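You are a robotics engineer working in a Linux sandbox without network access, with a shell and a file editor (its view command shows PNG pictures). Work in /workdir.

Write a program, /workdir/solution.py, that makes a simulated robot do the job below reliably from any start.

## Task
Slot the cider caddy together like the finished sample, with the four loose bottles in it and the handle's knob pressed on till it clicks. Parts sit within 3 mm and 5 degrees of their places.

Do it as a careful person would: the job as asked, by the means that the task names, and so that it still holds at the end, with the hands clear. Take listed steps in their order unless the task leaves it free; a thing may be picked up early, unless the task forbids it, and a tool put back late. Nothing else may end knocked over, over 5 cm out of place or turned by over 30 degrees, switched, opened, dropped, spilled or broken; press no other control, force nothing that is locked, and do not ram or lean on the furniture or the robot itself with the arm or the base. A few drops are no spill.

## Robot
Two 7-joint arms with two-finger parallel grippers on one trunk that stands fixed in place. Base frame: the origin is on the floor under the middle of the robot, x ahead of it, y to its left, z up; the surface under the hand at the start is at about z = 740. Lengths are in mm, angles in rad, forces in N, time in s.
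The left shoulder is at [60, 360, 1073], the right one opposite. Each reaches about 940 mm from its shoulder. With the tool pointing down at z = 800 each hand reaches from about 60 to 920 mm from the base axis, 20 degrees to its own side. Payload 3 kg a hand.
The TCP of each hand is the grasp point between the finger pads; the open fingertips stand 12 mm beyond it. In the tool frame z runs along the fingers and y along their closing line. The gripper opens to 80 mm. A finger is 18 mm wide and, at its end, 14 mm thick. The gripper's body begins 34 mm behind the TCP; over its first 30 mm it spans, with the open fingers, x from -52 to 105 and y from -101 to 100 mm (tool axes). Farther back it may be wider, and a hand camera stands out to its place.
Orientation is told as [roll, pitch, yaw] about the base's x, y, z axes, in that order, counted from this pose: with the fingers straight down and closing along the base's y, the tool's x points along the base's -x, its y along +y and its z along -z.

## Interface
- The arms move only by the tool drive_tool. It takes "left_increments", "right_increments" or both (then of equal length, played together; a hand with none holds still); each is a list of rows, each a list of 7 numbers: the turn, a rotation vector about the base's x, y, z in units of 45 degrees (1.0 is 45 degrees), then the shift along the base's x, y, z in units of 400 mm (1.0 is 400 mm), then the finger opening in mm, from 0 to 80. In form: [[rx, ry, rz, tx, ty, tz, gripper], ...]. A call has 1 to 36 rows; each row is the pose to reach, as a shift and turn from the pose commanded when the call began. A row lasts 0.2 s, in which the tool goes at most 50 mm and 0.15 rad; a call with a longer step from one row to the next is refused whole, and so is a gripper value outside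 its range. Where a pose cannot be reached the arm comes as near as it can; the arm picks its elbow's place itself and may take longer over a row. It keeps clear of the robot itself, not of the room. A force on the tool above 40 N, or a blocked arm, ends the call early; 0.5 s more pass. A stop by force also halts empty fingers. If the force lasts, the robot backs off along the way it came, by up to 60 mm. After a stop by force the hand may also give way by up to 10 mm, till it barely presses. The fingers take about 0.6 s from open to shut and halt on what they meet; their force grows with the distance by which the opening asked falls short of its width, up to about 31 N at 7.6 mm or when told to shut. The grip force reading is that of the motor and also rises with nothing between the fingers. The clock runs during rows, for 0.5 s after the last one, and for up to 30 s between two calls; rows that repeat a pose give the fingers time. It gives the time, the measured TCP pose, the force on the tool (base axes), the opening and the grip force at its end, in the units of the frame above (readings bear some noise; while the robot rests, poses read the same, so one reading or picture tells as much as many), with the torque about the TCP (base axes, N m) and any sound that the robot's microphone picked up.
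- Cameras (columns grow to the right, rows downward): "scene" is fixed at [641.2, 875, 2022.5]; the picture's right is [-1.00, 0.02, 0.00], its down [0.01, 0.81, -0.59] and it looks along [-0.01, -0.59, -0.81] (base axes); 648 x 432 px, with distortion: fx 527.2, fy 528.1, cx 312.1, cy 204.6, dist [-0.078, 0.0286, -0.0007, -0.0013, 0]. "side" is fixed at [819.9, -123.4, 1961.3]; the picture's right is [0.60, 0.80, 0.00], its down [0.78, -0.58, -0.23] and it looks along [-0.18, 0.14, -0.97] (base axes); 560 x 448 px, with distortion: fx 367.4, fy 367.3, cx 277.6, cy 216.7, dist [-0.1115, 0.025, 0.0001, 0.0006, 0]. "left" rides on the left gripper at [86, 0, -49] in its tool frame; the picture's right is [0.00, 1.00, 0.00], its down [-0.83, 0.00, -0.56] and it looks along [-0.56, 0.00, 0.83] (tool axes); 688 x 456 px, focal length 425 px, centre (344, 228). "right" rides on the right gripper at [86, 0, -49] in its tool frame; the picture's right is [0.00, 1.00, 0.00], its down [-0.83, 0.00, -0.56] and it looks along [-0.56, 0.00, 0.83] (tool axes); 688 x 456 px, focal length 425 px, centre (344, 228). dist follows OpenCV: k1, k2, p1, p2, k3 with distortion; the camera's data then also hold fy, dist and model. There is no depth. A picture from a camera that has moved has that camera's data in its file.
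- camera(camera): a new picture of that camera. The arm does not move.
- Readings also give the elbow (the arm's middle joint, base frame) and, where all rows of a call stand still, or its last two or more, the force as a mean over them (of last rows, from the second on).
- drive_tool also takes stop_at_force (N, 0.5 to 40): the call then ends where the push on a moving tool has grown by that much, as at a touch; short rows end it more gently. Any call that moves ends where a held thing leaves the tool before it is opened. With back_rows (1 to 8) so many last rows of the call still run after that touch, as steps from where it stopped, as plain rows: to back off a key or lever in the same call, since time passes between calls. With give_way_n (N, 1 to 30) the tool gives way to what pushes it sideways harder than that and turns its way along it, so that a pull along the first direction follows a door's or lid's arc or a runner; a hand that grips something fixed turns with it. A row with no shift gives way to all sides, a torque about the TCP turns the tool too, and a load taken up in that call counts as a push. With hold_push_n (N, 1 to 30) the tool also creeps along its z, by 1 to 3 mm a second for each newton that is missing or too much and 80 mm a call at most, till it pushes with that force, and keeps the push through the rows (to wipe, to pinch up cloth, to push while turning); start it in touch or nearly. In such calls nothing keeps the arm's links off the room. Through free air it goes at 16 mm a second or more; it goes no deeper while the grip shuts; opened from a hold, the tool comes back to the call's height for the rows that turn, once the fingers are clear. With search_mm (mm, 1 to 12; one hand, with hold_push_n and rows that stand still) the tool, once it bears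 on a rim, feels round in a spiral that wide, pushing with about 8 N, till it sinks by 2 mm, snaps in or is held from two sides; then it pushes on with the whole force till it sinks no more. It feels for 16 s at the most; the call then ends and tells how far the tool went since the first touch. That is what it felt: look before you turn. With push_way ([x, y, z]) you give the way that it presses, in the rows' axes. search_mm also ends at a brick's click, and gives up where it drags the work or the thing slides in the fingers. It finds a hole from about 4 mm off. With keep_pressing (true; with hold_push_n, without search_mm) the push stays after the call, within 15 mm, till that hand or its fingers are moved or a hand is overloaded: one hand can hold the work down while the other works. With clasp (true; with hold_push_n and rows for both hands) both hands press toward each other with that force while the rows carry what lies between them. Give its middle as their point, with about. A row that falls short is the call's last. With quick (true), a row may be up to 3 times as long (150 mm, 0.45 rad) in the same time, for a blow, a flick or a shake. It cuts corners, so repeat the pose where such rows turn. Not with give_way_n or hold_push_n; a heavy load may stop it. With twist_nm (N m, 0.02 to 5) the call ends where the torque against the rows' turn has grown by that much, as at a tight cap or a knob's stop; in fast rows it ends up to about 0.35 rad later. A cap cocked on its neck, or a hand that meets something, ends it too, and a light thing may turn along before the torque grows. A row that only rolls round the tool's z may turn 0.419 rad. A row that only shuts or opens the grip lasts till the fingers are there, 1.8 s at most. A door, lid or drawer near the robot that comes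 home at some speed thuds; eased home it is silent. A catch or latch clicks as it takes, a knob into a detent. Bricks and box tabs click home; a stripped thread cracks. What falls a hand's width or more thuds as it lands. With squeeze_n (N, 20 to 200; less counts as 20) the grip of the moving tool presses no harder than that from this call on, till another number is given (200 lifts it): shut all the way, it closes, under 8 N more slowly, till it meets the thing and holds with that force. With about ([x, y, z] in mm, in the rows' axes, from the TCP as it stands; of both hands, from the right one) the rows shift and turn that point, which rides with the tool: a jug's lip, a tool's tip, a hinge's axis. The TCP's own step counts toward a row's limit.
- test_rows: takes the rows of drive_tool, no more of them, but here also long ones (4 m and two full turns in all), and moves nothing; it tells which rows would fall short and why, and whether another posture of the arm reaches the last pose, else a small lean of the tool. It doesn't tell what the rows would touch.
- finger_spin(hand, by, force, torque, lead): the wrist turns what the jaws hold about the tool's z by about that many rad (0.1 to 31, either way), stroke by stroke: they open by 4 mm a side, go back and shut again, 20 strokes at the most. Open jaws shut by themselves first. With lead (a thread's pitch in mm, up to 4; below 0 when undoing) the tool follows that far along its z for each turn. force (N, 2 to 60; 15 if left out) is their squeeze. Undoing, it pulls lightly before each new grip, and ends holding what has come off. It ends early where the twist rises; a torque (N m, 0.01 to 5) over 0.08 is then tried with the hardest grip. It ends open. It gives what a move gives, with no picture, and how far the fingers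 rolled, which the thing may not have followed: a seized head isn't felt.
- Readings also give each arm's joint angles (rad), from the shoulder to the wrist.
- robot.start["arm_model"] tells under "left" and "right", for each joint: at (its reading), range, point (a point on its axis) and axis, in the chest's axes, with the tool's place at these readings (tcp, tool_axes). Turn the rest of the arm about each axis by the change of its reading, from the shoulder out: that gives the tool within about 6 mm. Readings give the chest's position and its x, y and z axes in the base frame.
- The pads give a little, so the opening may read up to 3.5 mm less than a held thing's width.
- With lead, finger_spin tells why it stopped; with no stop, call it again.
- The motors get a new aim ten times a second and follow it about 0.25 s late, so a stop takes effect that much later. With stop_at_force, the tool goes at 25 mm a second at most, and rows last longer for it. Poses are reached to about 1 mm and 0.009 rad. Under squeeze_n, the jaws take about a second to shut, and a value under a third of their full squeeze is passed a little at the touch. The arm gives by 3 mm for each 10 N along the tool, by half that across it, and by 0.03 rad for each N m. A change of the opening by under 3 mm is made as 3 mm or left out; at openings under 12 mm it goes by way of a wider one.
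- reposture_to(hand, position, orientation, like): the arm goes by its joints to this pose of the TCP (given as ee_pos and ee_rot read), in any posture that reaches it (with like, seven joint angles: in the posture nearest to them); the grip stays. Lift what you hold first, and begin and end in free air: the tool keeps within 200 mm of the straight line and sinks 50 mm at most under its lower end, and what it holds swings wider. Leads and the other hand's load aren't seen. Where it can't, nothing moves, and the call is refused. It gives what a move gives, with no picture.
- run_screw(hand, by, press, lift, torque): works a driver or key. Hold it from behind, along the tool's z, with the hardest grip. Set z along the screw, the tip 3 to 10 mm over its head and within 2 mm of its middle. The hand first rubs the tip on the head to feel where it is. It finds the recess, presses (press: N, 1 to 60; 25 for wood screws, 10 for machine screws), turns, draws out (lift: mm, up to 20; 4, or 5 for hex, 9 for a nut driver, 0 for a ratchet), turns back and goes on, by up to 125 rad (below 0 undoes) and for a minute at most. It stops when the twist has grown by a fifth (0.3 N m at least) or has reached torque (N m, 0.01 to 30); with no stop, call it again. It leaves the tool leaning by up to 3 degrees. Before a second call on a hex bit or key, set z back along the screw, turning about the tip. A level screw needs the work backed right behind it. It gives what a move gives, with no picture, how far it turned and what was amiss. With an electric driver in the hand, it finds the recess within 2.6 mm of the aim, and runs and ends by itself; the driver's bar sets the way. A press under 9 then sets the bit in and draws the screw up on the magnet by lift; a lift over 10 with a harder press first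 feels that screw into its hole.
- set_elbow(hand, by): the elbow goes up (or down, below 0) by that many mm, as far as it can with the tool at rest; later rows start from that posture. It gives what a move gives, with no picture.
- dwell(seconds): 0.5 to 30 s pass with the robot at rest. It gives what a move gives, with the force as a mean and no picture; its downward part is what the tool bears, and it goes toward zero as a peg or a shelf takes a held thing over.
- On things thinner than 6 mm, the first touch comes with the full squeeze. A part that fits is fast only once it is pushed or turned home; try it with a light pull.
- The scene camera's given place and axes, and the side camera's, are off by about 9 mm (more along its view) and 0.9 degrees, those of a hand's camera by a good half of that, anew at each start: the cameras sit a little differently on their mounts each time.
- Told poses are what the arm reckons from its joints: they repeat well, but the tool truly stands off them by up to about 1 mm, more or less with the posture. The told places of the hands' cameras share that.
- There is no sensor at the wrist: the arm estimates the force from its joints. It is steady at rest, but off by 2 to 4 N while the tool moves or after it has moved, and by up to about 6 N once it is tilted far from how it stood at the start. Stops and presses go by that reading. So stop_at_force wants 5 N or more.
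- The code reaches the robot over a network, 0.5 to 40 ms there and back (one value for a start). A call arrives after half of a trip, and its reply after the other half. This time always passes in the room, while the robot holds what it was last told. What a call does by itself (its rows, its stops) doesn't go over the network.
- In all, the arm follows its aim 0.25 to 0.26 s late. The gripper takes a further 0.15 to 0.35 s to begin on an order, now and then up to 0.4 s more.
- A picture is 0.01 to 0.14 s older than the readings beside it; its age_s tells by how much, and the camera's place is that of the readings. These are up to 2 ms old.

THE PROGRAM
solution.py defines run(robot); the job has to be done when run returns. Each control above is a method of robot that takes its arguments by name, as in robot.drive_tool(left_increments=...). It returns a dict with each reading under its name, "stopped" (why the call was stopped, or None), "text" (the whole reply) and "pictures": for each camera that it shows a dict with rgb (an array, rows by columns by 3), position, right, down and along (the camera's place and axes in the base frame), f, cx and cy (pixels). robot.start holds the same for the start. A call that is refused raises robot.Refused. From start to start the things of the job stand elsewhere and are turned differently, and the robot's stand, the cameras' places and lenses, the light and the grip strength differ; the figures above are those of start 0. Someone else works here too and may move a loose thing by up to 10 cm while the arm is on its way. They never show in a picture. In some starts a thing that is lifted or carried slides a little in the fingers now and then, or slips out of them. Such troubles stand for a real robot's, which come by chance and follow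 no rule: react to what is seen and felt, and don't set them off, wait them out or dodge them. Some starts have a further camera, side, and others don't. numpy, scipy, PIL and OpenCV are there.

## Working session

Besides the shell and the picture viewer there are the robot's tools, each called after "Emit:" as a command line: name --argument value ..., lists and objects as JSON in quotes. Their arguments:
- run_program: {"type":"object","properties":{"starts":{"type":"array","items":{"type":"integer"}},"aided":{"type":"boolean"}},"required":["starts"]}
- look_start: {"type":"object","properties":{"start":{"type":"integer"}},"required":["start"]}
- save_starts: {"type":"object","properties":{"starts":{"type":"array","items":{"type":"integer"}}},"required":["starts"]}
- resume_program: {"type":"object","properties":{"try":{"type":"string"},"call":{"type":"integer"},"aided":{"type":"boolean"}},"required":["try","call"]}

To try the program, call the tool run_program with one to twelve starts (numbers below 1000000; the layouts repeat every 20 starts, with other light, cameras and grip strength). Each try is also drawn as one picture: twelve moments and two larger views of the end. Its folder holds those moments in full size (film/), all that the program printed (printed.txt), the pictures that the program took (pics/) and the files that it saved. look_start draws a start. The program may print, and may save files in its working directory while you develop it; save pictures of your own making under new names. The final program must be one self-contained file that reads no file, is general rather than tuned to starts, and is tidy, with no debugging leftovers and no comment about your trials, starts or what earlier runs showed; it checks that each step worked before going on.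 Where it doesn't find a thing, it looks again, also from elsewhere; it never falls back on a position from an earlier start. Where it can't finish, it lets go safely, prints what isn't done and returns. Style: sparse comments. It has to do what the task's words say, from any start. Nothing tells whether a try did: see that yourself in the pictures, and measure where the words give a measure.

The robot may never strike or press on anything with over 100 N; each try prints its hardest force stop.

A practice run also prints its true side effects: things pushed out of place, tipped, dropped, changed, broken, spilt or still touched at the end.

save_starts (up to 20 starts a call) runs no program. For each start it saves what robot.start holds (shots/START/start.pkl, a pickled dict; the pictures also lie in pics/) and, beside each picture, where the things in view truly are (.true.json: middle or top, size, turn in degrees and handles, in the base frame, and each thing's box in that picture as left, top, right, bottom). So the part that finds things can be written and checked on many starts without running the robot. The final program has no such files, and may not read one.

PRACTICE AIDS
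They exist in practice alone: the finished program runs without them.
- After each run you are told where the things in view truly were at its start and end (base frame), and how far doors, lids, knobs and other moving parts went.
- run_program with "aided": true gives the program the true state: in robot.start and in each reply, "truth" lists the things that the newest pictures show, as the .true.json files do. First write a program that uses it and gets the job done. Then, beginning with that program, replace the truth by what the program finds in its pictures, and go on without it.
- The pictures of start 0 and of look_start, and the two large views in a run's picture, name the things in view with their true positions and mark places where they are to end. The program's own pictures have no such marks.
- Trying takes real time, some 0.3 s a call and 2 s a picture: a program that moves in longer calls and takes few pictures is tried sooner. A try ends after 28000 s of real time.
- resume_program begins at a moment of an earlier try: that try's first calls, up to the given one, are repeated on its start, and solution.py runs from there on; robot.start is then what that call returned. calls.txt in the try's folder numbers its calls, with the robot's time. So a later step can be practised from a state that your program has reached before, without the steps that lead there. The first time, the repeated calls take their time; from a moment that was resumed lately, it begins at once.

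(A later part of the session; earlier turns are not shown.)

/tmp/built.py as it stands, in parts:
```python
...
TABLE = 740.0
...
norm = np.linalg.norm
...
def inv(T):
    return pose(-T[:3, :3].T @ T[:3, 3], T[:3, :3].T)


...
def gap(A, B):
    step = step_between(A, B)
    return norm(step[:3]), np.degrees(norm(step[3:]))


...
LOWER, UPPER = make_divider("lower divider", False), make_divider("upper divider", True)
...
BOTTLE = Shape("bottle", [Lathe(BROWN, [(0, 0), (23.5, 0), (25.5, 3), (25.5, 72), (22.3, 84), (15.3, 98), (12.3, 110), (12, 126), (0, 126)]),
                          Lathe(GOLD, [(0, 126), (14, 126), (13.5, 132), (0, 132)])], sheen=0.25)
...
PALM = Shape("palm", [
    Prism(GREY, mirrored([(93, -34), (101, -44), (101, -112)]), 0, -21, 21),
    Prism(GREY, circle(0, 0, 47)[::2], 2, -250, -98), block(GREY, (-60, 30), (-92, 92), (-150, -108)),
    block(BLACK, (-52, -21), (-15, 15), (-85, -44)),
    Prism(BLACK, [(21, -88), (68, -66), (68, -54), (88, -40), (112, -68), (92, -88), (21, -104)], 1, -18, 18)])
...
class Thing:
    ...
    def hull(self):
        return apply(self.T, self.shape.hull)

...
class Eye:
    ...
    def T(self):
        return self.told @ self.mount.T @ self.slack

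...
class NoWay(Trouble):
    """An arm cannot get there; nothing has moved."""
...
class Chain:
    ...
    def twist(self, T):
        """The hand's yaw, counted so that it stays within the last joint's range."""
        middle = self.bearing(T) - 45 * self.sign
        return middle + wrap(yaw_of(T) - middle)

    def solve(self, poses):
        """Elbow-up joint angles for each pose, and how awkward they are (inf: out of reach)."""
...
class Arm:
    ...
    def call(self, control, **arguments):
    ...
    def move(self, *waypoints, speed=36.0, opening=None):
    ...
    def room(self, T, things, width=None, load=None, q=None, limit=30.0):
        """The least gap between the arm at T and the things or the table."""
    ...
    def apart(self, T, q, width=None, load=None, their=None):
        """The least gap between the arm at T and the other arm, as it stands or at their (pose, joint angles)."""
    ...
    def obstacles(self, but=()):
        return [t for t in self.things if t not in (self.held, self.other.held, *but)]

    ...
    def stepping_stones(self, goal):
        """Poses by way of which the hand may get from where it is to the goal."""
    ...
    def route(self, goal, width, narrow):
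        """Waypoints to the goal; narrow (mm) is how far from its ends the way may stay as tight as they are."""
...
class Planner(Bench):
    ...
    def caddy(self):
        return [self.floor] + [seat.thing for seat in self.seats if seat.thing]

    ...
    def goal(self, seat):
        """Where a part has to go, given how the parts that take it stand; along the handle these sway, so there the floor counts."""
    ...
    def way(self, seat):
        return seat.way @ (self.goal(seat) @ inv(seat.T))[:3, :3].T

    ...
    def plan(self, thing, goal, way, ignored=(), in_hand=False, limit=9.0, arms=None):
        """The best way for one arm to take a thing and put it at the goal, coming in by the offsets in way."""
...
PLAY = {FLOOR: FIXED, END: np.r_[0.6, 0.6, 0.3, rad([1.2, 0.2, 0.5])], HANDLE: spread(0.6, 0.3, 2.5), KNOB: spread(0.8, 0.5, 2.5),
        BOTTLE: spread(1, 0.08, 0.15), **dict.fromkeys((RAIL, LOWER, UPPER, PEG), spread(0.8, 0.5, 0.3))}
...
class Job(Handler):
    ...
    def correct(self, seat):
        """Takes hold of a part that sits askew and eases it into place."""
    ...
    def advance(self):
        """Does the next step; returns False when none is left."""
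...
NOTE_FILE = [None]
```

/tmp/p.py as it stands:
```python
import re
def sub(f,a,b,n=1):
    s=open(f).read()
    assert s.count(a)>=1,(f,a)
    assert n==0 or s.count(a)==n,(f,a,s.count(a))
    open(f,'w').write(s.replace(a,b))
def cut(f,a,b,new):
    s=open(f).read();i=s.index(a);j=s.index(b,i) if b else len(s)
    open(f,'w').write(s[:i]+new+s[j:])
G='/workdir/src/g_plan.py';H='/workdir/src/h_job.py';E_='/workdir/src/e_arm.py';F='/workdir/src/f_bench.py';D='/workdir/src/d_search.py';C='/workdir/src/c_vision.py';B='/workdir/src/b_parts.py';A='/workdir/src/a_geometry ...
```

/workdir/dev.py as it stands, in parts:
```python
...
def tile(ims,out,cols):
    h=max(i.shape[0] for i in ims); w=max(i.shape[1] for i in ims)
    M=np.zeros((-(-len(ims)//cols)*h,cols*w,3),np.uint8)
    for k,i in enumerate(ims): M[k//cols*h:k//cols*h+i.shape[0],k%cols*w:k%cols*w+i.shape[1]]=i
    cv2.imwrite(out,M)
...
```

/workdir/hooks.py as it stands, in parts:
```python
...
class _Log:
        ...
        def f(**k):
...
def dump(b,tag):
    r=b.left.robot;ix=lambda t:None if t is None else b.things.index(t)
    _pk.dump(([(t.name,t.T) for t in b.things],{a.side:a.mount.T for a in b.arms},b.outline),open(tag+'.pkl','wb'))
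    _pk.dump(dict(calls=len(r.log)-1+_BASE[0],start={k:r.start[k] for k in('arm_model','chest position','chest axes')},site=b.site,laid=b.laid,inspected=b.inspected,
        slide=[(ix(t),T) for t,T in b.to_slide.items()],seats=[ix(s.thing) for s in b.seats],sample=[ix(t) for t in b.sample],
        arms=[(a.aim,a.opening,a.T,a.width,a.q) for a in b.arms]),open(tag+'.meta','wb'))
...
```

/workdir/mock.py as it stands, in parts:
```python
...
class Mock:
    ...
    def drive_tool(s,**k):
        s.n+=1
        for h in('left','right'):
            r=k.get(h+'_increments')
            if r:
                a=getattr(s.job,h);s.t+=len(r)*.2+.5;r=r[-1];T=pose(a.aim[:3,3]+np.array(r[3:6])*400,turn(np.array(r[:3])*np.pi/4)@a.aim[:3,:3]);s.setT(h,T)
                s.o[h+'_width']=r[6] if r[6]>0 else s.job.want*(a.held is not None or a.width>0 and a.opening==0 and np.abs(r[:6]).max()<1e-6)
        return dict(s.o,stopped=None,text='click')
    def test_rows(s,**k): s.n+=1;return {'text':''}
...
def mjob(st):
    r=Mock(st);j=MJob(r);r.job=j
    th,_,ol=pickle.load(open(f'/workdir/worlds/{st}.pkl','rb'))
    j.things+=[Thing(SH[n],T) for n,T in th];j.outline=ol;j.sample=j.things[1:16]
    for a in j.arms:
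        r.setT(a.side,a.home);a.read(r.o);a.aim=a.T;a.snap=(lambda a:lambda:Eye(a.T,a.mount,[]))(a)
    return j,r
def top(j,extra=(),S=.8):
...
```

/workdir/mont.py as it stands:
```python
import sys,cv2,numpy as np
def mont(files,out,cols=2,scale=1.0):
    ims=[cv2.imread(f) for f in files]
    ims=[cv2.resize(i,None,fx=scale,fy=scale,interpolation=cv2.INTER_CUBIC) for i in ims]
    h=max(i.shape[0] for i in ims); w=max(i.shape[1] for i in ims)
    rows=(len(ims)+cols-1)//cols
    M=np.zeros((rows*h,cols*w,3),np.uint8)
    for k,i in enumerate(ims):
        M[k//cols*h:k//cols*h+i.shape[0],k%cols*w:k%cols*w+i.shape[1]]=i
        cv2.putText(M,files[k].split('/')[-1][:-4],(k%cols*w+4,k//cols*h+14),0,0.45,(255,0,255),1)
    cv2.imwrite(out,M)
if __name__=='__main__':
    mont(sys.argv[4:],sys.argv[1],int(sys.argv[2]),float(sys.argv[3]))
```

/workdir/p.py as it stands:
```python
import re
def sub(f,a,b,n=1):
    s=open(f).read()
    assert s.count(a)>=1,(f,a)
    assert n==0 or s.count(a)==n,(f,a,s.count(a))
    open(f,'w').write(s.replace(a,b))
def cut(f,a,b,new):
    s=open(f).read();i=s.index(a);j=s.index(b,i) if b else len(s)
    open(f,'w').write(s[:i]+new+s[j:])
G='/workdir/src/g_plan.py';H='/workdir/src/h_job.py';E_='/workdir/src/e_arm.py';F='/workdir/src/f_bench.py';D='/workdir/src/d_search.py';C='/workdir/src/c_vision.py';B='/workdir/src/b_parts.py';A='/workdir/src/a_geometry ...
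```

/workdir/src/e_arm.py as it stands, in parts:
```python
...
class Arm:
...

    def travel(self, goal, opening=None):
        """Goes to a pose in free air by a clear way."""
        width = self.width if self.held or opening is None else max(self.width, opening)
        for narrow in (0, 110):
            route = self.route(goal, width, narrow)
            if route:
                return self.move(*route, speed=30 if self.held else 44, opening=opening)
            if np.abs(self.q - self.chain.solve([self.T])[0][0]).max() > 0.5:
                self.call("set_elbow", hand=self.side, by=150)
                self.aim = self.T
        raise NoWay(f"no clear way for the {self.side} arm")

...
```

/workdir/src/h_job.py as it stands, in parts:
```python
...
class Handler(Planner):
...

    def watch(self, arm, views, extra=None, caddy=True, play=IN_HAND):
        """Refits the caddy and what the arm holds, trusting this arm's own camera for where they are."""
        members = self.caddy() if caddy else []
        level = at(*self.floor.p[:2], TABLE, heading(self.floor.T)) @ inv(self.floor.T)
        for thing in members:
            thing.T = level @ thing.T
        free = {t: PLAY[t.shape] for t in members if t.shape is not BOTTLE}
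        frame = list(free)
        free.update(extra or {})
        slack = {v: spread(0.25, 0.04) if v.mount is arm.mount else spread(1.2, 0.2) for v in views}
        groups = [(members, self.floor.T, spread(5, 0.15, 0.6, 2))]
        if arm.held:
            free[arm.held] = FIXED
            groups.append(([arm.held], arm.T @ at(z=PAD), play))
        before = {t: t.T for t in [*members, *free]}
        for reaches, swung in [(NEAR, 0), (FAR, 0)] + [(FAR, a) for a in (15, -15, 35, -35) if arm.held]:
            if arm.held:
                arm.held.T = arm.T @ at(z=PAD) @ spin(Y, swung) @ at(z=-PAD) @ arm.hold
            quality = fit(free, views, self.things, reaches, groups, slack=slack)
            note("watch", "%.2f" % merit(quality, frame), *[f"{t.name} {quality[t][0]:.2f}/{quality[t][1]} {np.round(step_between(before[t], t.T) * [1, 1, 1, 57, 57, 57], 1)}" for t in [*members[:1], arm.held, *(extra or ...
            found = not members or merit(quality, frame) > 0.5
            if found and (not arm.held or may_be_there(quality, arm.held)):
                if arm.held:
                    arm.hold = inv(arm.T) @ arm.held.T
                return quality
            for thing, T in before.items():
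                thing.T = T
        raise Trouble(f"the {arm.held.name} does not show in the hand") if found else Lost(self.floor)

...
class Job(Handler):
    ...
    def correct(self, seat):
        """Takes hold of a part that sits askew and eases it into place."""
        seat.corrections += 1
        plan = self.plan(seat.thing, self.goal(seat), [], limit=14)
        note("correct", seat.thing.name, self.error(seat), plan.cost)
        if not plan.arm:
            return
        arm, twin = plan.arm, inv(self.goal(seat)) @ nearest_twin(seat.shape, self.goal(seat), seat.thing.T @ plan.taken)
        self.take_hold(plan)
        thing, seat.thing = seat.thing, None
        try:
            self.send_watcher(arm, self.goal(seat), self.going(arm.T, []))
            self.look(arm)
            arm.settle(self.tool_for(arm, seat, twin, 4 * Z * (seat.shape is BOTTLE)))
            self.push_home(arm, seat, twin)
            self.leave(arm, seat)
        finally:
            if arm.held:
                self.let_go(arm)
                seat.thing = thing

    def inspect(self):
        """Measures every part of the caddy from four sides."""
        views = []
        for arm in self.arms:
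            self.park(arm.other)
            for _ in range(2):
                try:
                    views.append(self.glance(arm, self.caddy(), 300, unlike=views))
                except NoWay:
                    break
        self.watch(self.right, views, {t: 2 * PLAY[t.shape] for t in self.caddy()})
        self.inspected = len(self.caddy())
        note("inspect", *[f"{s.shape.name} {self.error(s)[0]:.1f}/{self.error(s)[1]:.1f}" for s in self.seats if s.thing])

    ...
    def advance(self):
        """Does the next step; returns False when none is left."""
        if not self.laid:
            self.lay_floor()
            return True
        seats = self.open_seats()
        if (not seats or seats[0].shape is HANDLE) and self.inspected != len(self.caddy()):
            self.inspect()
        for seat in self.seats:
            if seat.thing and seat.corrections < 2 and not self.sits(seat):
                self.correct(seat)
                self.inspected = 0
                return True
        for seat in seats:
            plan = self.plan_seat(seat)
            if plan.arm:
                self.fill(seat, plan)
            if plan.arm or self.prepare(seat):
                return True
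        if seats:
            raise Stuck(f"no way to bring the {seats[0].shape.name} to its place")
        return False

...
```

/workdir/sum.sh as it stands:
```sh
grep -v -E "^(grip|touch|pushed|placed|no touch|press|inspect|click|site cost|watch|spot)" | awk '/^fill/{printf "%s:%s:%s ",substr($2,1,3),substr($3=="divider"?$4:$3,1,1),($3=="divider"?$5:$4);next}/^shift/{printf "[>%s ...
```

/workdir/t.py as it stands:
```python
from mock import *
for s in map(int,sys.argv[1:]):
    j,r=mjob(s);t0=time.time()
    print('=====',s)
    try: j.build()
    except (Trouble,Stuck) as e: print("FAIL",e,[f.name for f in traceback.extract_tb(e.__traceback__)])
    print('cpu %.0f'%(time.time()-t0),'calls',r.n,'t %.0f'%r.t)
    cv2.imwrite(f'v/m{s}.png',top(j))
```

View /workdir/v/a.png

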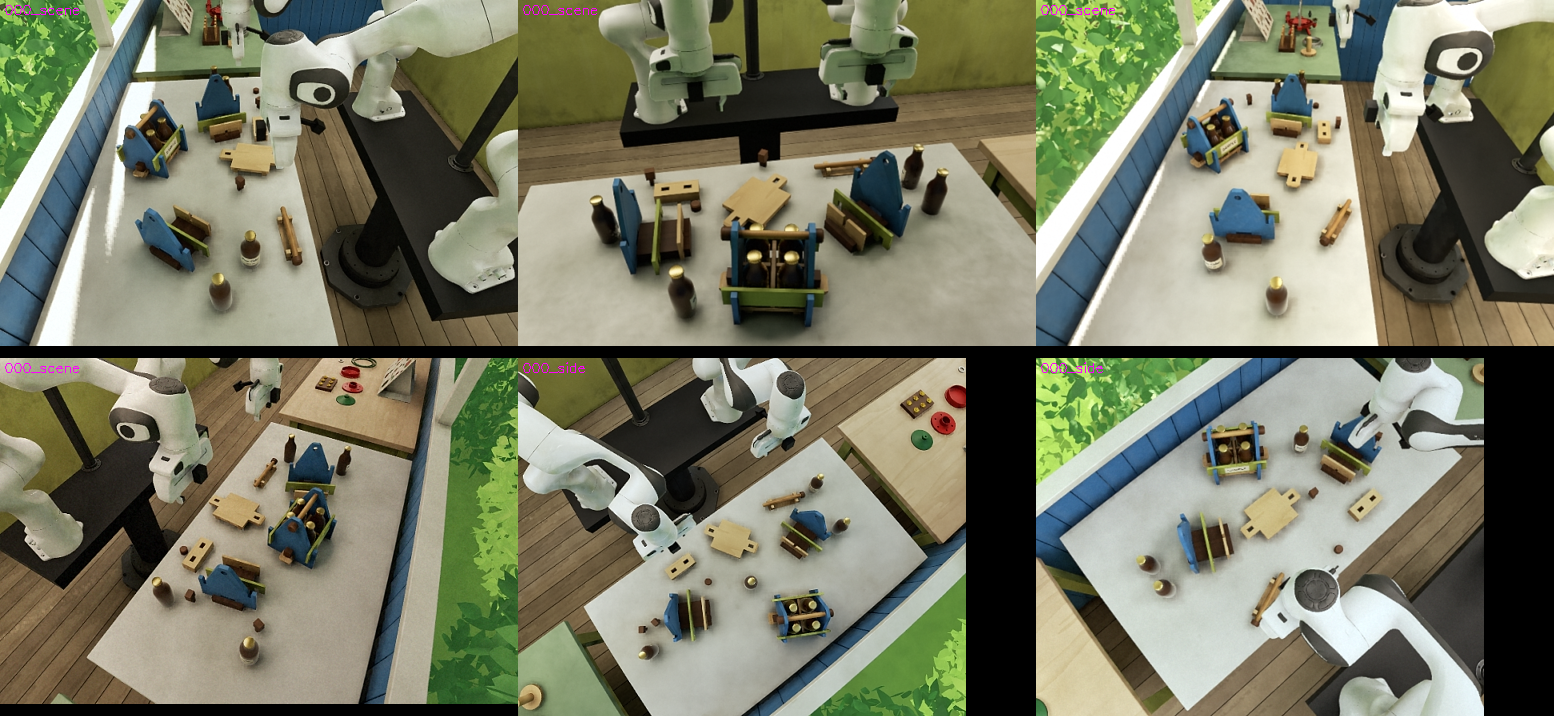

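```bash
cd /workdir && cat > q.py <<'E'
from p import *
cut(E_,'    def travel(',None,'''    def strayed(self):
        return np.abs(self.q - self.chain.solve([self.T])[0][0]).max() > 0.7

    def raise_elbow(self):
        self.call("set_elbow", hand=self.side, by=150)
        self.aim = self.T

    def travel(self, goal, opening=None):
        """Goes to a pose in free air by a clear way."""
        width = self.width if self.held or opening is None else max(self.width, opening)
        remedies = [self.raise_elbow] + [self.park] * (goal is not self.home)
        while not (route := self.route(goal, width, 0) or self.route(goal, width, 110)):
            if not (remedies and self.strayed()):
                raise NoWay(f"no clear way for the {self.side} arm")
            remedies.pop(0)()
        self.move(*route, speed=30 if self.held else 44, opening=opening)

    def park(self):
        if gap(self.T, self.home)[0] > 10:
            self.travel(self.home)
        if self.strayed():
            with suppress(Trouble):
                self.call("reposture_to", hand=self.side, position=self.home[:3, 3].tolist(), orientation=[0.0, 0.0, 0.0],
                          like=self.chain.solve([self.home])[0][0].tolist())
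            self.aim = self.T
''')
sub(H,'''        self.watch(self.right, views, {t: 2 * PLAY[t.shape] for t in self.caddy()})
''','''        self.watch(self.right, views, {t: 2 * PLAY[t.shape] for t in self.caddy() if not self.hidden(t)})
''')
sub(H,'''        free = {t: PLAY[t.shape] for t in members if t.shape is not BOTTLE}
''','''        free = {t: PLAY[t.shape] for t in members if t.shape is not BOTTLE and not self.hidden(t)}
''')
sub(H,'''    def watch(self, arm''','''    def hidden(self, thing):
        """Among the bottles too little shows of a divider to measure it."""
        return thing.shape in (LOWER, UPPER) and any(t.shape is BOTTLE for t in self.caddy())

    def watch(self, arm''')
sub(H,'''                self.correct(seat)
                self.inspected = 0
                return True''','''                return self.correct(seat) or True''')
sub(H,'''        arm, twin = plan.arm, inv(self.goal(seat))''','''        self.inspected = 0
        arm, twin = plan.arm, inv(self.goal(seat))''')
sub(H,'''                return self.correct(seat) or True''','''                self.correct(seat)
                return True''')
sub('mock.py',"return dict(s.o,stopped=None,text='click')","return dict(s.o,stopped=None,text='',heard='snap')")
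E
python3 q.py; cat >> mock.py <<'E'
_mv=Arm.move
def _move(s,*w,**k):
    if s.held and len(w) and k.get('speed')==30: HI.append(int(max(Thing(s.held.shape,T@s.hold).lowest for T in w)-TABLE))
    return _mv(s,*w,**k)
HI=[];Arm.move=_move
E
sed -i "s/print('cpu %.0f'%(time.time()-t0),/print('cpu %.0f'%(time.time()-t0),HI,/; s/    cv2.imwrite/    HI.clear();cv2.imwrite/" t.py
(timeout 560 python3 t.py 0 1 2 3 4 > /tmp/o1 2>&1 &  timeout 560 python3 t.py 5 6 9 10 11 > /tmp/o2 2>&1; wait); cat /tmp/o1 /tmp/o2 | sh sum.sh
```

```text
#0 rehearsal [614. -16. 740.] 90.0 [0.   0.72 4.43 3.92 0.55 0.66 5.33 4.34 2.23 2.31 0.86 0.81 1.42 1.01 3.84 2.59]
[>knob r 5.4] [>bottle r 1.4] low:l:4.4 upp:r:3.9 end:l:0.6 end:r:0.7 [>peg r 2.7] peg:l:5.9 [>bottle r 1.7] peg:r:4.7 rai:l:2.2 rai:r:2.3 bot:l:1.0 bot:l:1.3 bot:r:1.1 bot:r:1.3 han:l:3.8 backed up 0 12 [ 0.  0.  0. -0.  0.  0.]
kno:r:5.7 /tmp/built.py:785: UserWarning: Gimbal lock detected. Setting third angle to zero since it is not possible to uniquely determine all angles.
  reply = getattr(self.robot, control)(**arguments)
backed up 180 12 [ 0.  0.  0.  0.  0. -0.]
centre 5.0
backed up 180 12 [ 0.  0.  0.  0.  0. -0.]
cpu 106 [63, 112, 25, 107, 147, 122, 121, 113, 71, 25, 152, 179, 154, 194, 254, 194, 254, 166, 166] calls 417 t 875

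#1 rehearsal [598. 120. 740.] 82.0 [0.   0.61 3.69 4.73 0.73 0.58 3.73 4.79 2.14 2.33 0.75 1.01 0.99 1.5  6.08 3.46]
[>peg r 1.5] [>knob l 5.7] low:l:3.7 upp:r:4.7 end:l:0.7 end:r:0.6 peg:l:5.2 [>bottle r 1.2] peg:r:6.1 rai:r:2.1 rai:l:2.3 bot:l:1.1 bot:l:1.7 bot:r:1.9 bot:l:2.0 han:l:6.1 backed up 0 12 [0. 0. 0. 0. 0. 0.]
[>knob l 6.9] kno:r:6.1 backed up 180 12 [ 0.  0.  0.  0.  0. -0.]
centre 4.9999999999999964
backed up 180 12 [ 0.  0.  0. -0.  0. -0.]
cpu 105 [113, 63, 25, 107, 147, 118, 122, 201, 74, 100, 179, 154, 154, 192, 187, 254, 166, 137, 166] calls 422 t 894

#2 rehearsal [638.  32. 740.] 82.0 [0.   0.92 3.52 4.13 1.09 0.65 3.72 5.19 2.18 2.85 0.75 0.83 1.01 1.07 4.91 3.36]
[>peg l 1.3] low:l:3.5 upp:r:4.1 end:l:1.1 end:r:0.7 [>bottle l 1.4] (nw) [>bottle l 0.9] peg:l:6.4 peg:r:8.2 rai:r:2.2 rai:l:2.9 bot:l:1.1 bot:l:1.7 bot:r:1.0 bot:r:1.1 han:l:4.9 backed up 0 12 [0. 0. 0. 0. 0. 0.]
kno:r:5.9 backed up 180 12 [-0.  0.  0.  0.  0. -0.]
centre 4.9999999999999964
backed up 180 12 [-0.  0.  0.  0.  0. -0.]
cpu 97 [34, 25, 107, 147, 115, 117, 25, 25, 112, 81, 179, 152, 194, 254, 194, 254, 166, 166] calls 393 t 813

#3 rehearsal [622.  -8. 740.] 74.0 [0.   0.7  3.44 3.53 0.54 0.56 3.78 4.45 2.07 2.71 0.94 1.41 0.89 1.33 4.87 3.44]
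[>peg l 1.1] low:l:3.4 upp:r:3.5 end:l:0.5 end:r:0.6 peg:l:4.3 peg:r:7.4 rai:r:2.1 rai:l:2.7 bot:l:1.1 bot:l:1.2 bot:r:0.9 bot:r:0.8 han:l:4.9 backed up 0 12 [ 0.  0.  0. -0.  0.  0.]
kno:r:5.4 backed up 180 12 [ 0.  0.  0. -0. -0. -0.]
centre 5.000000000000018
backed up 180 12 [-0. -0.  0.  0.  0. -0.]
cpu 89 [114, 25, 106, 147, 117, 122, 152, 112, 179, 232, 154, 192, 194, 254, 236, 166] calls 365 t 758

#4 rehearsal [558.  64. 740.] 58.00000000000001 [0.   0.67 4.13 3.97 0.53 0.7  4.13 2.03 2.39 3.92 0.98 1.35 0.83 1.39 5.53 5.01]
[>peg r 2.1] low:l:4.1 upp:r:4.0 end:l:0.5 end:r:0.7 peg:l:4.9 rai:r:2.0 rai:l:2.4 peg:l:6.8 Setback: no clear way for the left arm
TROUBLE no clear way for the left arm
peg:l:6.8 Setback: no clear way for the left arm
TROUBLE no clear way for the left arm
peg:l:6.8 Setback: no clear way for the left arm
TROUBLE no clear way for the left arm
peg:l:6.8 Setback: no clear way for the left arm
TROUBLE no clear way for the left arm
peg:l:6.8 Setback: no clear way for the left arm
TROUBLE no clear way for the left arm
peg:l:6.8 Setback: no clear way for the left arm
TROUBLE no clear way for the left arm
peg:l:6.8 Setback: no clear way for the left arm
TROUBLE no clear way for the left arm
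peg:l:6.8 Setback: no clear way for the left arm
TROUBLE no clear way for the left arm
peg:l:6.8 
#5 rehearsal [590. -56. 740.] 82.0 [0.   0.55 3.91 3.91 0.5  0.56 6.11 4.15 2.07 2.1  1.2  0.84 1.   1.14 4.83 3.15]
[>bottle r 1.6] low:l:3.9 upp:r:3.9 end:l:0.5 end:r:0.6 [>peg r 3.3] peg:l:7.0 peg:r:7.7 rai:l:2.1 rai:r:2.1 bot:l:1.0 bot:l:1.3 bot:r:1.0 bot:r:1.2 han:l:4.8 backed up 0 12 [ 0.  0.  0. -0.  0.  0.]
kno:r:5.1 /tmp/built.py:785: UserWarning: Gimbal lock detected. Setting third angle to zero since it is not possible to uniquely determine all angles.
  reply = getattr(self.robot, control)(**arguments)
backed up 180 12 [ 0.  0.  0.  0.  0. -0.]
centre 4.999999999999983
backed up 180 12 [ 0.  0.  0. -0. -0. -0.]
cpu 94 [114, 25, 106, 147, 118, 122, 114, 199, 71, 179, 154, 194, 254, 194, 254, 166, 166] calls 384 t 805

#6 rehearsal [614.  88. 740.] 74.0 [0.   0.6  6.23 4.06 0.53 0.63 4.48 2.15 2.34 4.11 0.79 0.96 0.91 1.48 5.21 3.43]
[>peg r 1.2] (nw) low:l:6.2 upp:r:4.1 end:l:0.5 end:r:0.6 peg:r:5.4 rai:r:2.1 rai:l:2.3 [>peg r 1.3] peg:l:5.9 Setback: no clear way for the left arm
TROUBLE no clear way for the left arm
peg:l:6.7 (nw) bot:l:0.8 bot:l:1.1 bot:r:0.9 bot:l:1.8 han:l:5.2 backed up 0 12 [ 0.  0.  0.  0. -0.  0.]
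kno:r:6.2 backed up 180 12 [ 0.  0.  0. -0. -0. -0.]
centre 5.000000000000003
backed up 180 12 [ 0. -0.  0.  0.  0. -0.]
cpu 119 [114, 25, 108, 147, 82, 122, 152, 179, 154, 25, 25, 331, 124, 254, 194, 254, 166, 166] calls 391 t 805

#9 rehearsal [582.  96. 740.] 130.0 [0.   0.54 3.53 3.9  0.67 0.81 6.17 2.03 3.43 4.79 0.84 0.65 1.01 1.22 7.09 4.78]
[>peg l 1.5] (nw) low:l:3.5 upp:r:3.9 end:r:0.7 end:l:0.8 peg:r:7.0 rai:l:2.0 rai:l:3.4 [>peg l 2.7] peg:r:7.5 bot:l:0.8 bot:r:1.6 bot:r:1.3 bot:l:1.6 han:l:7.1 backed up 0 12 [ 0. -0.  0.  0. -0.  0.]
kno:r:7.5 backed up 180 12 [ 0. -0.  0.  0.  0.  0.]
centre 5.000000000000024
backed up 180 12 [-0.  0.  0.  0.  0.  0.]
cpu 106 [194, 25, 107, 147, 121, 182, 192, 274, 272, 113, 190, 254, 192, 124, 124, 165, 165] calls 376 t 775

#10 rehearsal [590. -40. 740.] 82.0 [0.   0.7  4.4  4.25 0.51 0.67 4.28 4.18 2.17 2.47 0.94 0.84 0.97 0.89 4.9  3.26]
[>peg l 3.6] low:l:4.4 upp:r:4.3 end:l:0.5 end:r:0.7 [>bottle l 1.0] peg:l:6.2 [>peg r 5.6] peg:r:5.3 rai:l:2.4 rai:r:2.8 bot:l:1.1 bot:l:1.1 bot:r:1.0 bot:r:0.9 han:l:4.9 backed up 0 12 [ 0.  0.  0. -0.  0. -0.]
kno:r:6.0 backed up 180 12 [ 0.  0.  0.  0.  0. -0.]
centre 5.000000000000011
backed up 180 12 [ 0.  0.  0.  0.  0. -0.]
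cpu 103 [74, 25, 107, 147, 82, 118, 25, 45, 114, 193, 192, 191, 192, 254, 194, 254, 166, 166] calls 401 t 846

#11 rehearsal [582.  64. 740.] 82.0 [0.   0.72 3.49 3.84 0.59 0.53 3.71 5.58 2.13 2.33 1.21 0.92 1.05 1.6  5.27 3.16]
[>peg r 1.7] low:l:3.5 upp:r:3.8 end:l:0.6 end:r:0.5 [>peg r 1.7] peg:l:5.9 [>bottle r 1.4] peg:r:6.3 rai:r:2.1 rai:l:2.3 bot:l:1.0 bot:l:1.1 bot:r:0.9 bot:r:1.5 han:l:5.3 backed up 0 12 [ 0.  0.  0. -0.  0. -0.]
kno:r:5.0 backed up 180 12 [ 0.  0.  0.  0.  0. -0.]
centre 4.9999999999999964
backed up 180 12 [ 0.  0.  0. -0. -0. -0.]
cpu 118 [113, 25, 107, 147, 117, 122, 111, 272, 25, 151, 179, 154, 194, 254, 194, 254, 236, 166] calls 399 t 839
```

```bash
cd /workdir && sed -i 's/grep -v -E "^(grip/grep -v -E "^(backed|centre|TROUBLE|\/tmp|  reply|grip/' sum.sh && cat > t7.py <<'E'
from mock import *
import warnings;warnings.simplefilter('ignore')
ims=[]
for s in map(int,sys.argv[1:]):
    j,r=mjob(s);NOTE_FILE[0]=open('/dev/null','w')
    try:
        for k in range(40):
            if not j.advance(): break
    except (Trouble,Stuck) as e:
        print(s,e,[f.name for f in traceback.extract_tb(e.__traceback__)])
        tb=e.__traceback__
        while tb.tb_next: tb=tb.tb_next
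        L=tb.tb_frame.f_locals;ex=[]
        if isinstance(L['self'],Arm):
            a=L['self'];goal=L['goal'];print(a.side,a.held and a.held.name,a.T[:3,3],a.T[:3,2],a.chain.twist(a.T),'->',goal[:3,3],goal[:3,2],a.chain.twist(goal))
            nodes=[a.T,goal]+a.stepping_stones(goal);q,aw=a.chain.solve(nodes)
            for T,qq,w in zip(nodes,q,aw):
                if gap(T,goal)[0]<500 and norm((T-goal)[:2,3])<130: print('  ',T[:3,3].round(),T[:3,2].round(1),round(w,1),round(a.room(T,a.obstacles(),q=qq)),round(a.apart(T,qq)),qq.round(1))
            ex=[Thing(PALM,goal).hull[::3],Thing(PALM,a.T).hull[::3]]
        ims.append(top(j,ex,.55))
        pickle.dump(([(t.name,t.T) for t in j.things],None,j.outline),open(f'/tmp/stuck{s}.pkl','wb'))
tile(ims,'v/a%s.png'%sys.argv[1],1)
E
(timeout 500 python3 t7.py 4 8 > /tmp/o1 2>&1 & timeout 500 python3 t7.py 6 17 > /tmp/o2 2>&1; wait); cat /tmp/o1 /tmp/o2; python3 mont.py v/a.png 2 1 v/a4.png v/a6.png
```

```text
4 no clear way for the left arm ['<module>', 'advance', 'fill', 'travel']
left peg [ 494.91 -365.02  826.82] [ 0.85 -0.28 -0.45] -198.14990694521657 -> [617.6  159.37 831.82] [-0.47 -0.76 -0.45] 57.99999999999999
   [618. 159. 832.] [-0.5 -0.8 -0.5] 0.0 15 60 [-0.4  0.9  0.5  1.7  0.6  1.3  0.8]
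   [618. 159. 860.] [-0.5 -0.8 -0.5] 0.0 15 60 [-0.3  0.8  0.5  1.7  0.6  1.3  0.8]
   [618. 159. 900.] [-0.5 -0.8 -0.5] 0.0 15 60 [-0.3  0.7  0.5  1.7  0.6  1.4  0.8]
   [618. 159. 940.] [-0.5 -0.8 -0.5] 0.0 15 60 [-0.3  0.7  0.5  1.7  0.7  1.4  0.8]
   [618. 159. 980.] [-0.5 -0.8 -0.5] 0.0 15 60 [-0.3  0.6  0.5  1.7  0.7  1.5  0.9]
   [ 618.  159. 1020.] [-0.5 -0.8 -0.5] 0.0 30 60 [-0.3  0.5  0.4  1.7  0.7  1.6  0.9]
   [ 618.  159. 1060.] [-0.5 -0.8 -0.5] 0.0 30 60 [-0.3  0.5  0.4  1.7  0.8  1.6  0.9]
   [ 618.  159. 1120.] [-0.5 -0.8 -0.5] 0.0 30 60 [-0.3  0.4  0.4  1.6  0.8  1.7  1. ]
   [ 618.  159. 1190.] [-0.5 -0.8 -0.5] 0.0 30 60 [-0.3  0.4  0.4  1.5  0.8  1.8  1.1]
   [651. 212. 864.] [-0.5 -0.8 -0.5] 0.0 30 60 [-0.4  0.9  0.5  1.5  0.5  1.5  0.8]
   [651. 212. 900.] [-0.5 -0.8 -0.5] 0.0 30 60 [-0.4  0.8  0.5  1.5  0.6  1.5  0.8]
   [651. 212. 940.] [-0.5 -0.8 -0.5] 0.0 30 60 [-0.4  0.8  0.4  1.5  0.6  1.6  0.9]
   [651. 212. 980.] [-0.5 -0.8 -0.5] 0.0 30 60 [-0.4  0.7  0.4  1.5  0.6  1.6  0.9]
   [ 651.  212. 1020.] [-0.5 -0.8 -0.5] 0.0 30 60 [-0.3  0.6  0.4  1.5  0.7  1.7  0.9]
   [ 651.  212. 1060.] [-0.5 -0.8 -0.5] 0.0 30 60 [-0.3  0.6  0.4  1.5  0.7  1.7  1. ]
   [ 651.  212. 1120.] [-0.5 -0.8 -0.5] 0.0 30 60 [-0.3  0.5  0.4  1.4  0.7  1.8  1. ]
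   [ 651.  212. 1190.] [-0.5 -0.8 -0.5] 0.0 30 60 [-0.3  0.5  0.4  1.3  0.8  1.9  1.1]
   [ 618.  159. 1190.] [ 0.  0. -1.] 0.0 30 60 [-0.   0.1  0.4  1.6 -0.   1.4  1.4]
   [ 618.  159. 1060.] [ 0.  0. -1.] 0.1 30 60 [-0.   0.2  0.4  1.9 -0.1  1.1  1.4]
   [618. 159. 980.] [ 0.  0. -1.] 0.2 30 60 [-0.   0.2  0.4  2.  -0.1  0.9  1.4]
   [618. 159. 900.] [ 0.  0. -1.] 0.4 13 60 [ 0.   0.4  0.3  2.1 -0.2  0.7  1.5]
   [618. 159. 820.] [ 0.  0. -1.] 0.5 -5 60 [ 0.1  0.5  0.3  2.  -0.2  0.6  1.5]
   [ 505.  200. 1190.] [ 0.  0. -1.] 0.0 30 60 [-0.2 -0.3  0.4  2.1  0.1  1.4  1.2]
   [ 505.  200. 1060.] [ 0.  0. -1.] 0.0 30 60 [-0.1 -0.2  0.4  2.3  0.1  1.   1.3]
   [505. 200. 980.] [ 0.  0. -1.] 0.3 30 60 [-0.1 -0.1  0.4  2.4  0.1  0.8  1.3]
   [505. 200. 900.] [ 0.  0. -1.] 0.5 3 60 [-0.1  0.1  0.4  2.5 -0.1  0.6  1.4]
   [505. 200. 820.] [ 0.  0. -1.] 0.8 -4 60 [ 0.   0.3  0.3  2.5 -0.2  0.4  1.5]
8 no way to bring the peg to its place ['<module>', 'advance']
6 no clear way for the left arm ['<module>', 'advance', 'fill', 'travel']
left peg [ 435.83 -267.29  827.06] [ 0.74 -0.43 -0.52] -210.0 -> [644.96 195.98 832.06] [-0.24 -0.82 -0.52] 73.99999999999994
   [645. 196. 832.] [-0.2 -0.8 -0.5] 0.0 15 60 [-0.4  0.8  0.5  1.8  0.7  1.1  0.8]
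   [645. 196. 860.] [-0.2 -0.8 -0.5] 0.0 15 60 [-0.4  0.7  0.5  1.8  0.7  1.1  0.8]
   [645. 196. 900.] [-0.2 -0.8 -0.5] 0.0 15 60 [-0.4  0.7  0.5  1.8  0.8  1.2  0.9]
   [645. 196. 940.] [-0.2 -0.8 -0.5] 0.0 15 60 [-0.4  0.6  0.5  1.8  0.8  1.2  0.9]
   [645. 196. 980.] [-0.2 -0.8 -0.5] 0.0 15 60 [-0.4  0.5  0.4  1.8  0.8  1.3  0.9]
   [ 645.  196. 1020.] [-0.2 -0.8 -0.5] 0.0 30 60 [-0.3  0.4  0.4  1.8  0.9  1.4  1. ]
   [ 645.  196. 1060.] [-0.2 -0.8 -0.5] 0.0 30 60 [-0.3  0.4  0.4  1.8  0.9  1.4  1. ]
   [ 645.  196. 1120.] [-0.2 -0.8 -0.5] 0.0 30 60 [-0.3  0.3  0.4  1.7  0.9  1.5  1.1]
   [ 645.  196. 1190.] [-0.2 -0.8 -0.5] 0.0 30 60 [-0.3  0.3  0.3  1.6  0.9  1.6  1.2]
   [662. 254. 868.] [-0.2 -0.8 -0.5] 0.0 30 60 [-0.5  0.8  0.5  1.7  0.7  1.2  0.8]
   [662. 254. 900.] [-0.2 -0.8 -0.5] 0.0 30 60 [-0.4  0.7  0.4  1.7  0.7  1.3  0.8]
   [662. 254. 940.] [-0.2 -0.8 -0.5] 0.0 30 60 [-0.4  0.6  0.4  1.7  0.7  1.3  0.9]
   [662. 254. 980.] [-0.2 -0.8 -0.5] 0.0 30 60 [-0.4  0.5  0.4  1.7  0.8  1.4  0.9]
   [ 662.  254. 1020.] [-0.2 -0.8 -0.5] 0.0 30 60 [-0.4  0.5  0.4  1.7  0.8  1.5  0.9]
   [ 662.  254. 1060.] [-0.2 -0.8 -0.5] 0.0 30 60 [-0.4  0.4  0.3  1.7  0.8  1.5  1. ]
   [ 662.  254. 1120.] [-0.2 -0.8 -0.5] 0.0 30 60 [-0.4  0.4  0.3  1.6  0.8  1.6  1.1]
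   [ 662.  254. 1190.] [-0.2 -0.8 -0.5] 0.0 30 60 [-0.4  0.3  0.3  1.5  0.9  1.7  1.2]
   [ 645.  196. 1190.] [ 0.  0. -1.] 0.7 30 60 [-0.1  0.2  0.4  1.6 -0.1  1.4  1.6]
   [ 645.  196. 1060.] [ 0.  0. -1.] 0.8 30 60 [-0.1  0.2  0.4  1.9 -0.1  1.1  1.6]
   [645. 196. 980.] [ 0.  0. -1.] 0.9 30 60 [-0.   0.3  0.3  2.  -0.1  0.9  1.6]
   [645. 196. 900.] [ 0.  0. -1.] 1.0 13 60 [ 0.   0.4  0.3  2.  -0.2  0.8  1.7]
   [645. 196. 820.] [ 0.  0. -1.] 1.1 -5 60 [ 0.1  0.6  0.2  2.  -0.2  0.6  1.7]
   [ 529.  228. 1190.] [ 0.  0. -1.] 0.3 30 60 [-0.2 -0.3  0.4  2.   0.1  1.4  1.5]
   [ 529.  228. 1060.] [ 0.  0. -1.] 0.4 30 60 [-0.2 -0.2  0.4  2.3  0.1  1.   1.5]
   [529. 228. 980.] [ 0.  0. -1.] 0.5 30 60 [-0.1 -0.1  0.4  2.4  0.   0.8  1.5]
   [529. 228. 900.] [ 0.  0. -1.] 0.8 14 60 [-0.1  0.1  0.4  2.4 -0.1  0.6  1.6]
   [529. 228. 820.] [ 0.  0. -1.] 1.3 6 60 [ 0.   0.3  0.2  2.4 -0.2  0.4  1.7]
   [ 600.   80. 1190.] [ 0.  0. -1.] 0.0 30 60 [ 0.   0.2  0.5  1.6 -0.1  1.4  0.6]
   [ 600.   80. 1060.] [ 0.  0. -1.] 0.0 30 60 [ 0.   0.2  0.5  1.9 -0.1  1.1  0.6]
   [600.  80. 980.] [ 0.  0. -1.] 0.0 29 60 [ 0.   0.3  0.5  1.9 -0.2  0.9  0.6]
   [600.  80. 900.] [ 0.  0. -1.] 0.0 -5 60 [ 0.   0.4  0.5  2.  -0.3  0.8  0.7]
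   [600.  80. 820.] [ 0.  0. -1.] 0.0 -5 60 [ 0.1  0.6  0.4  2.  -0.4  0.6  0.8]
17 no way to bring the lower divider to its place ['<module>', 'advance']
```

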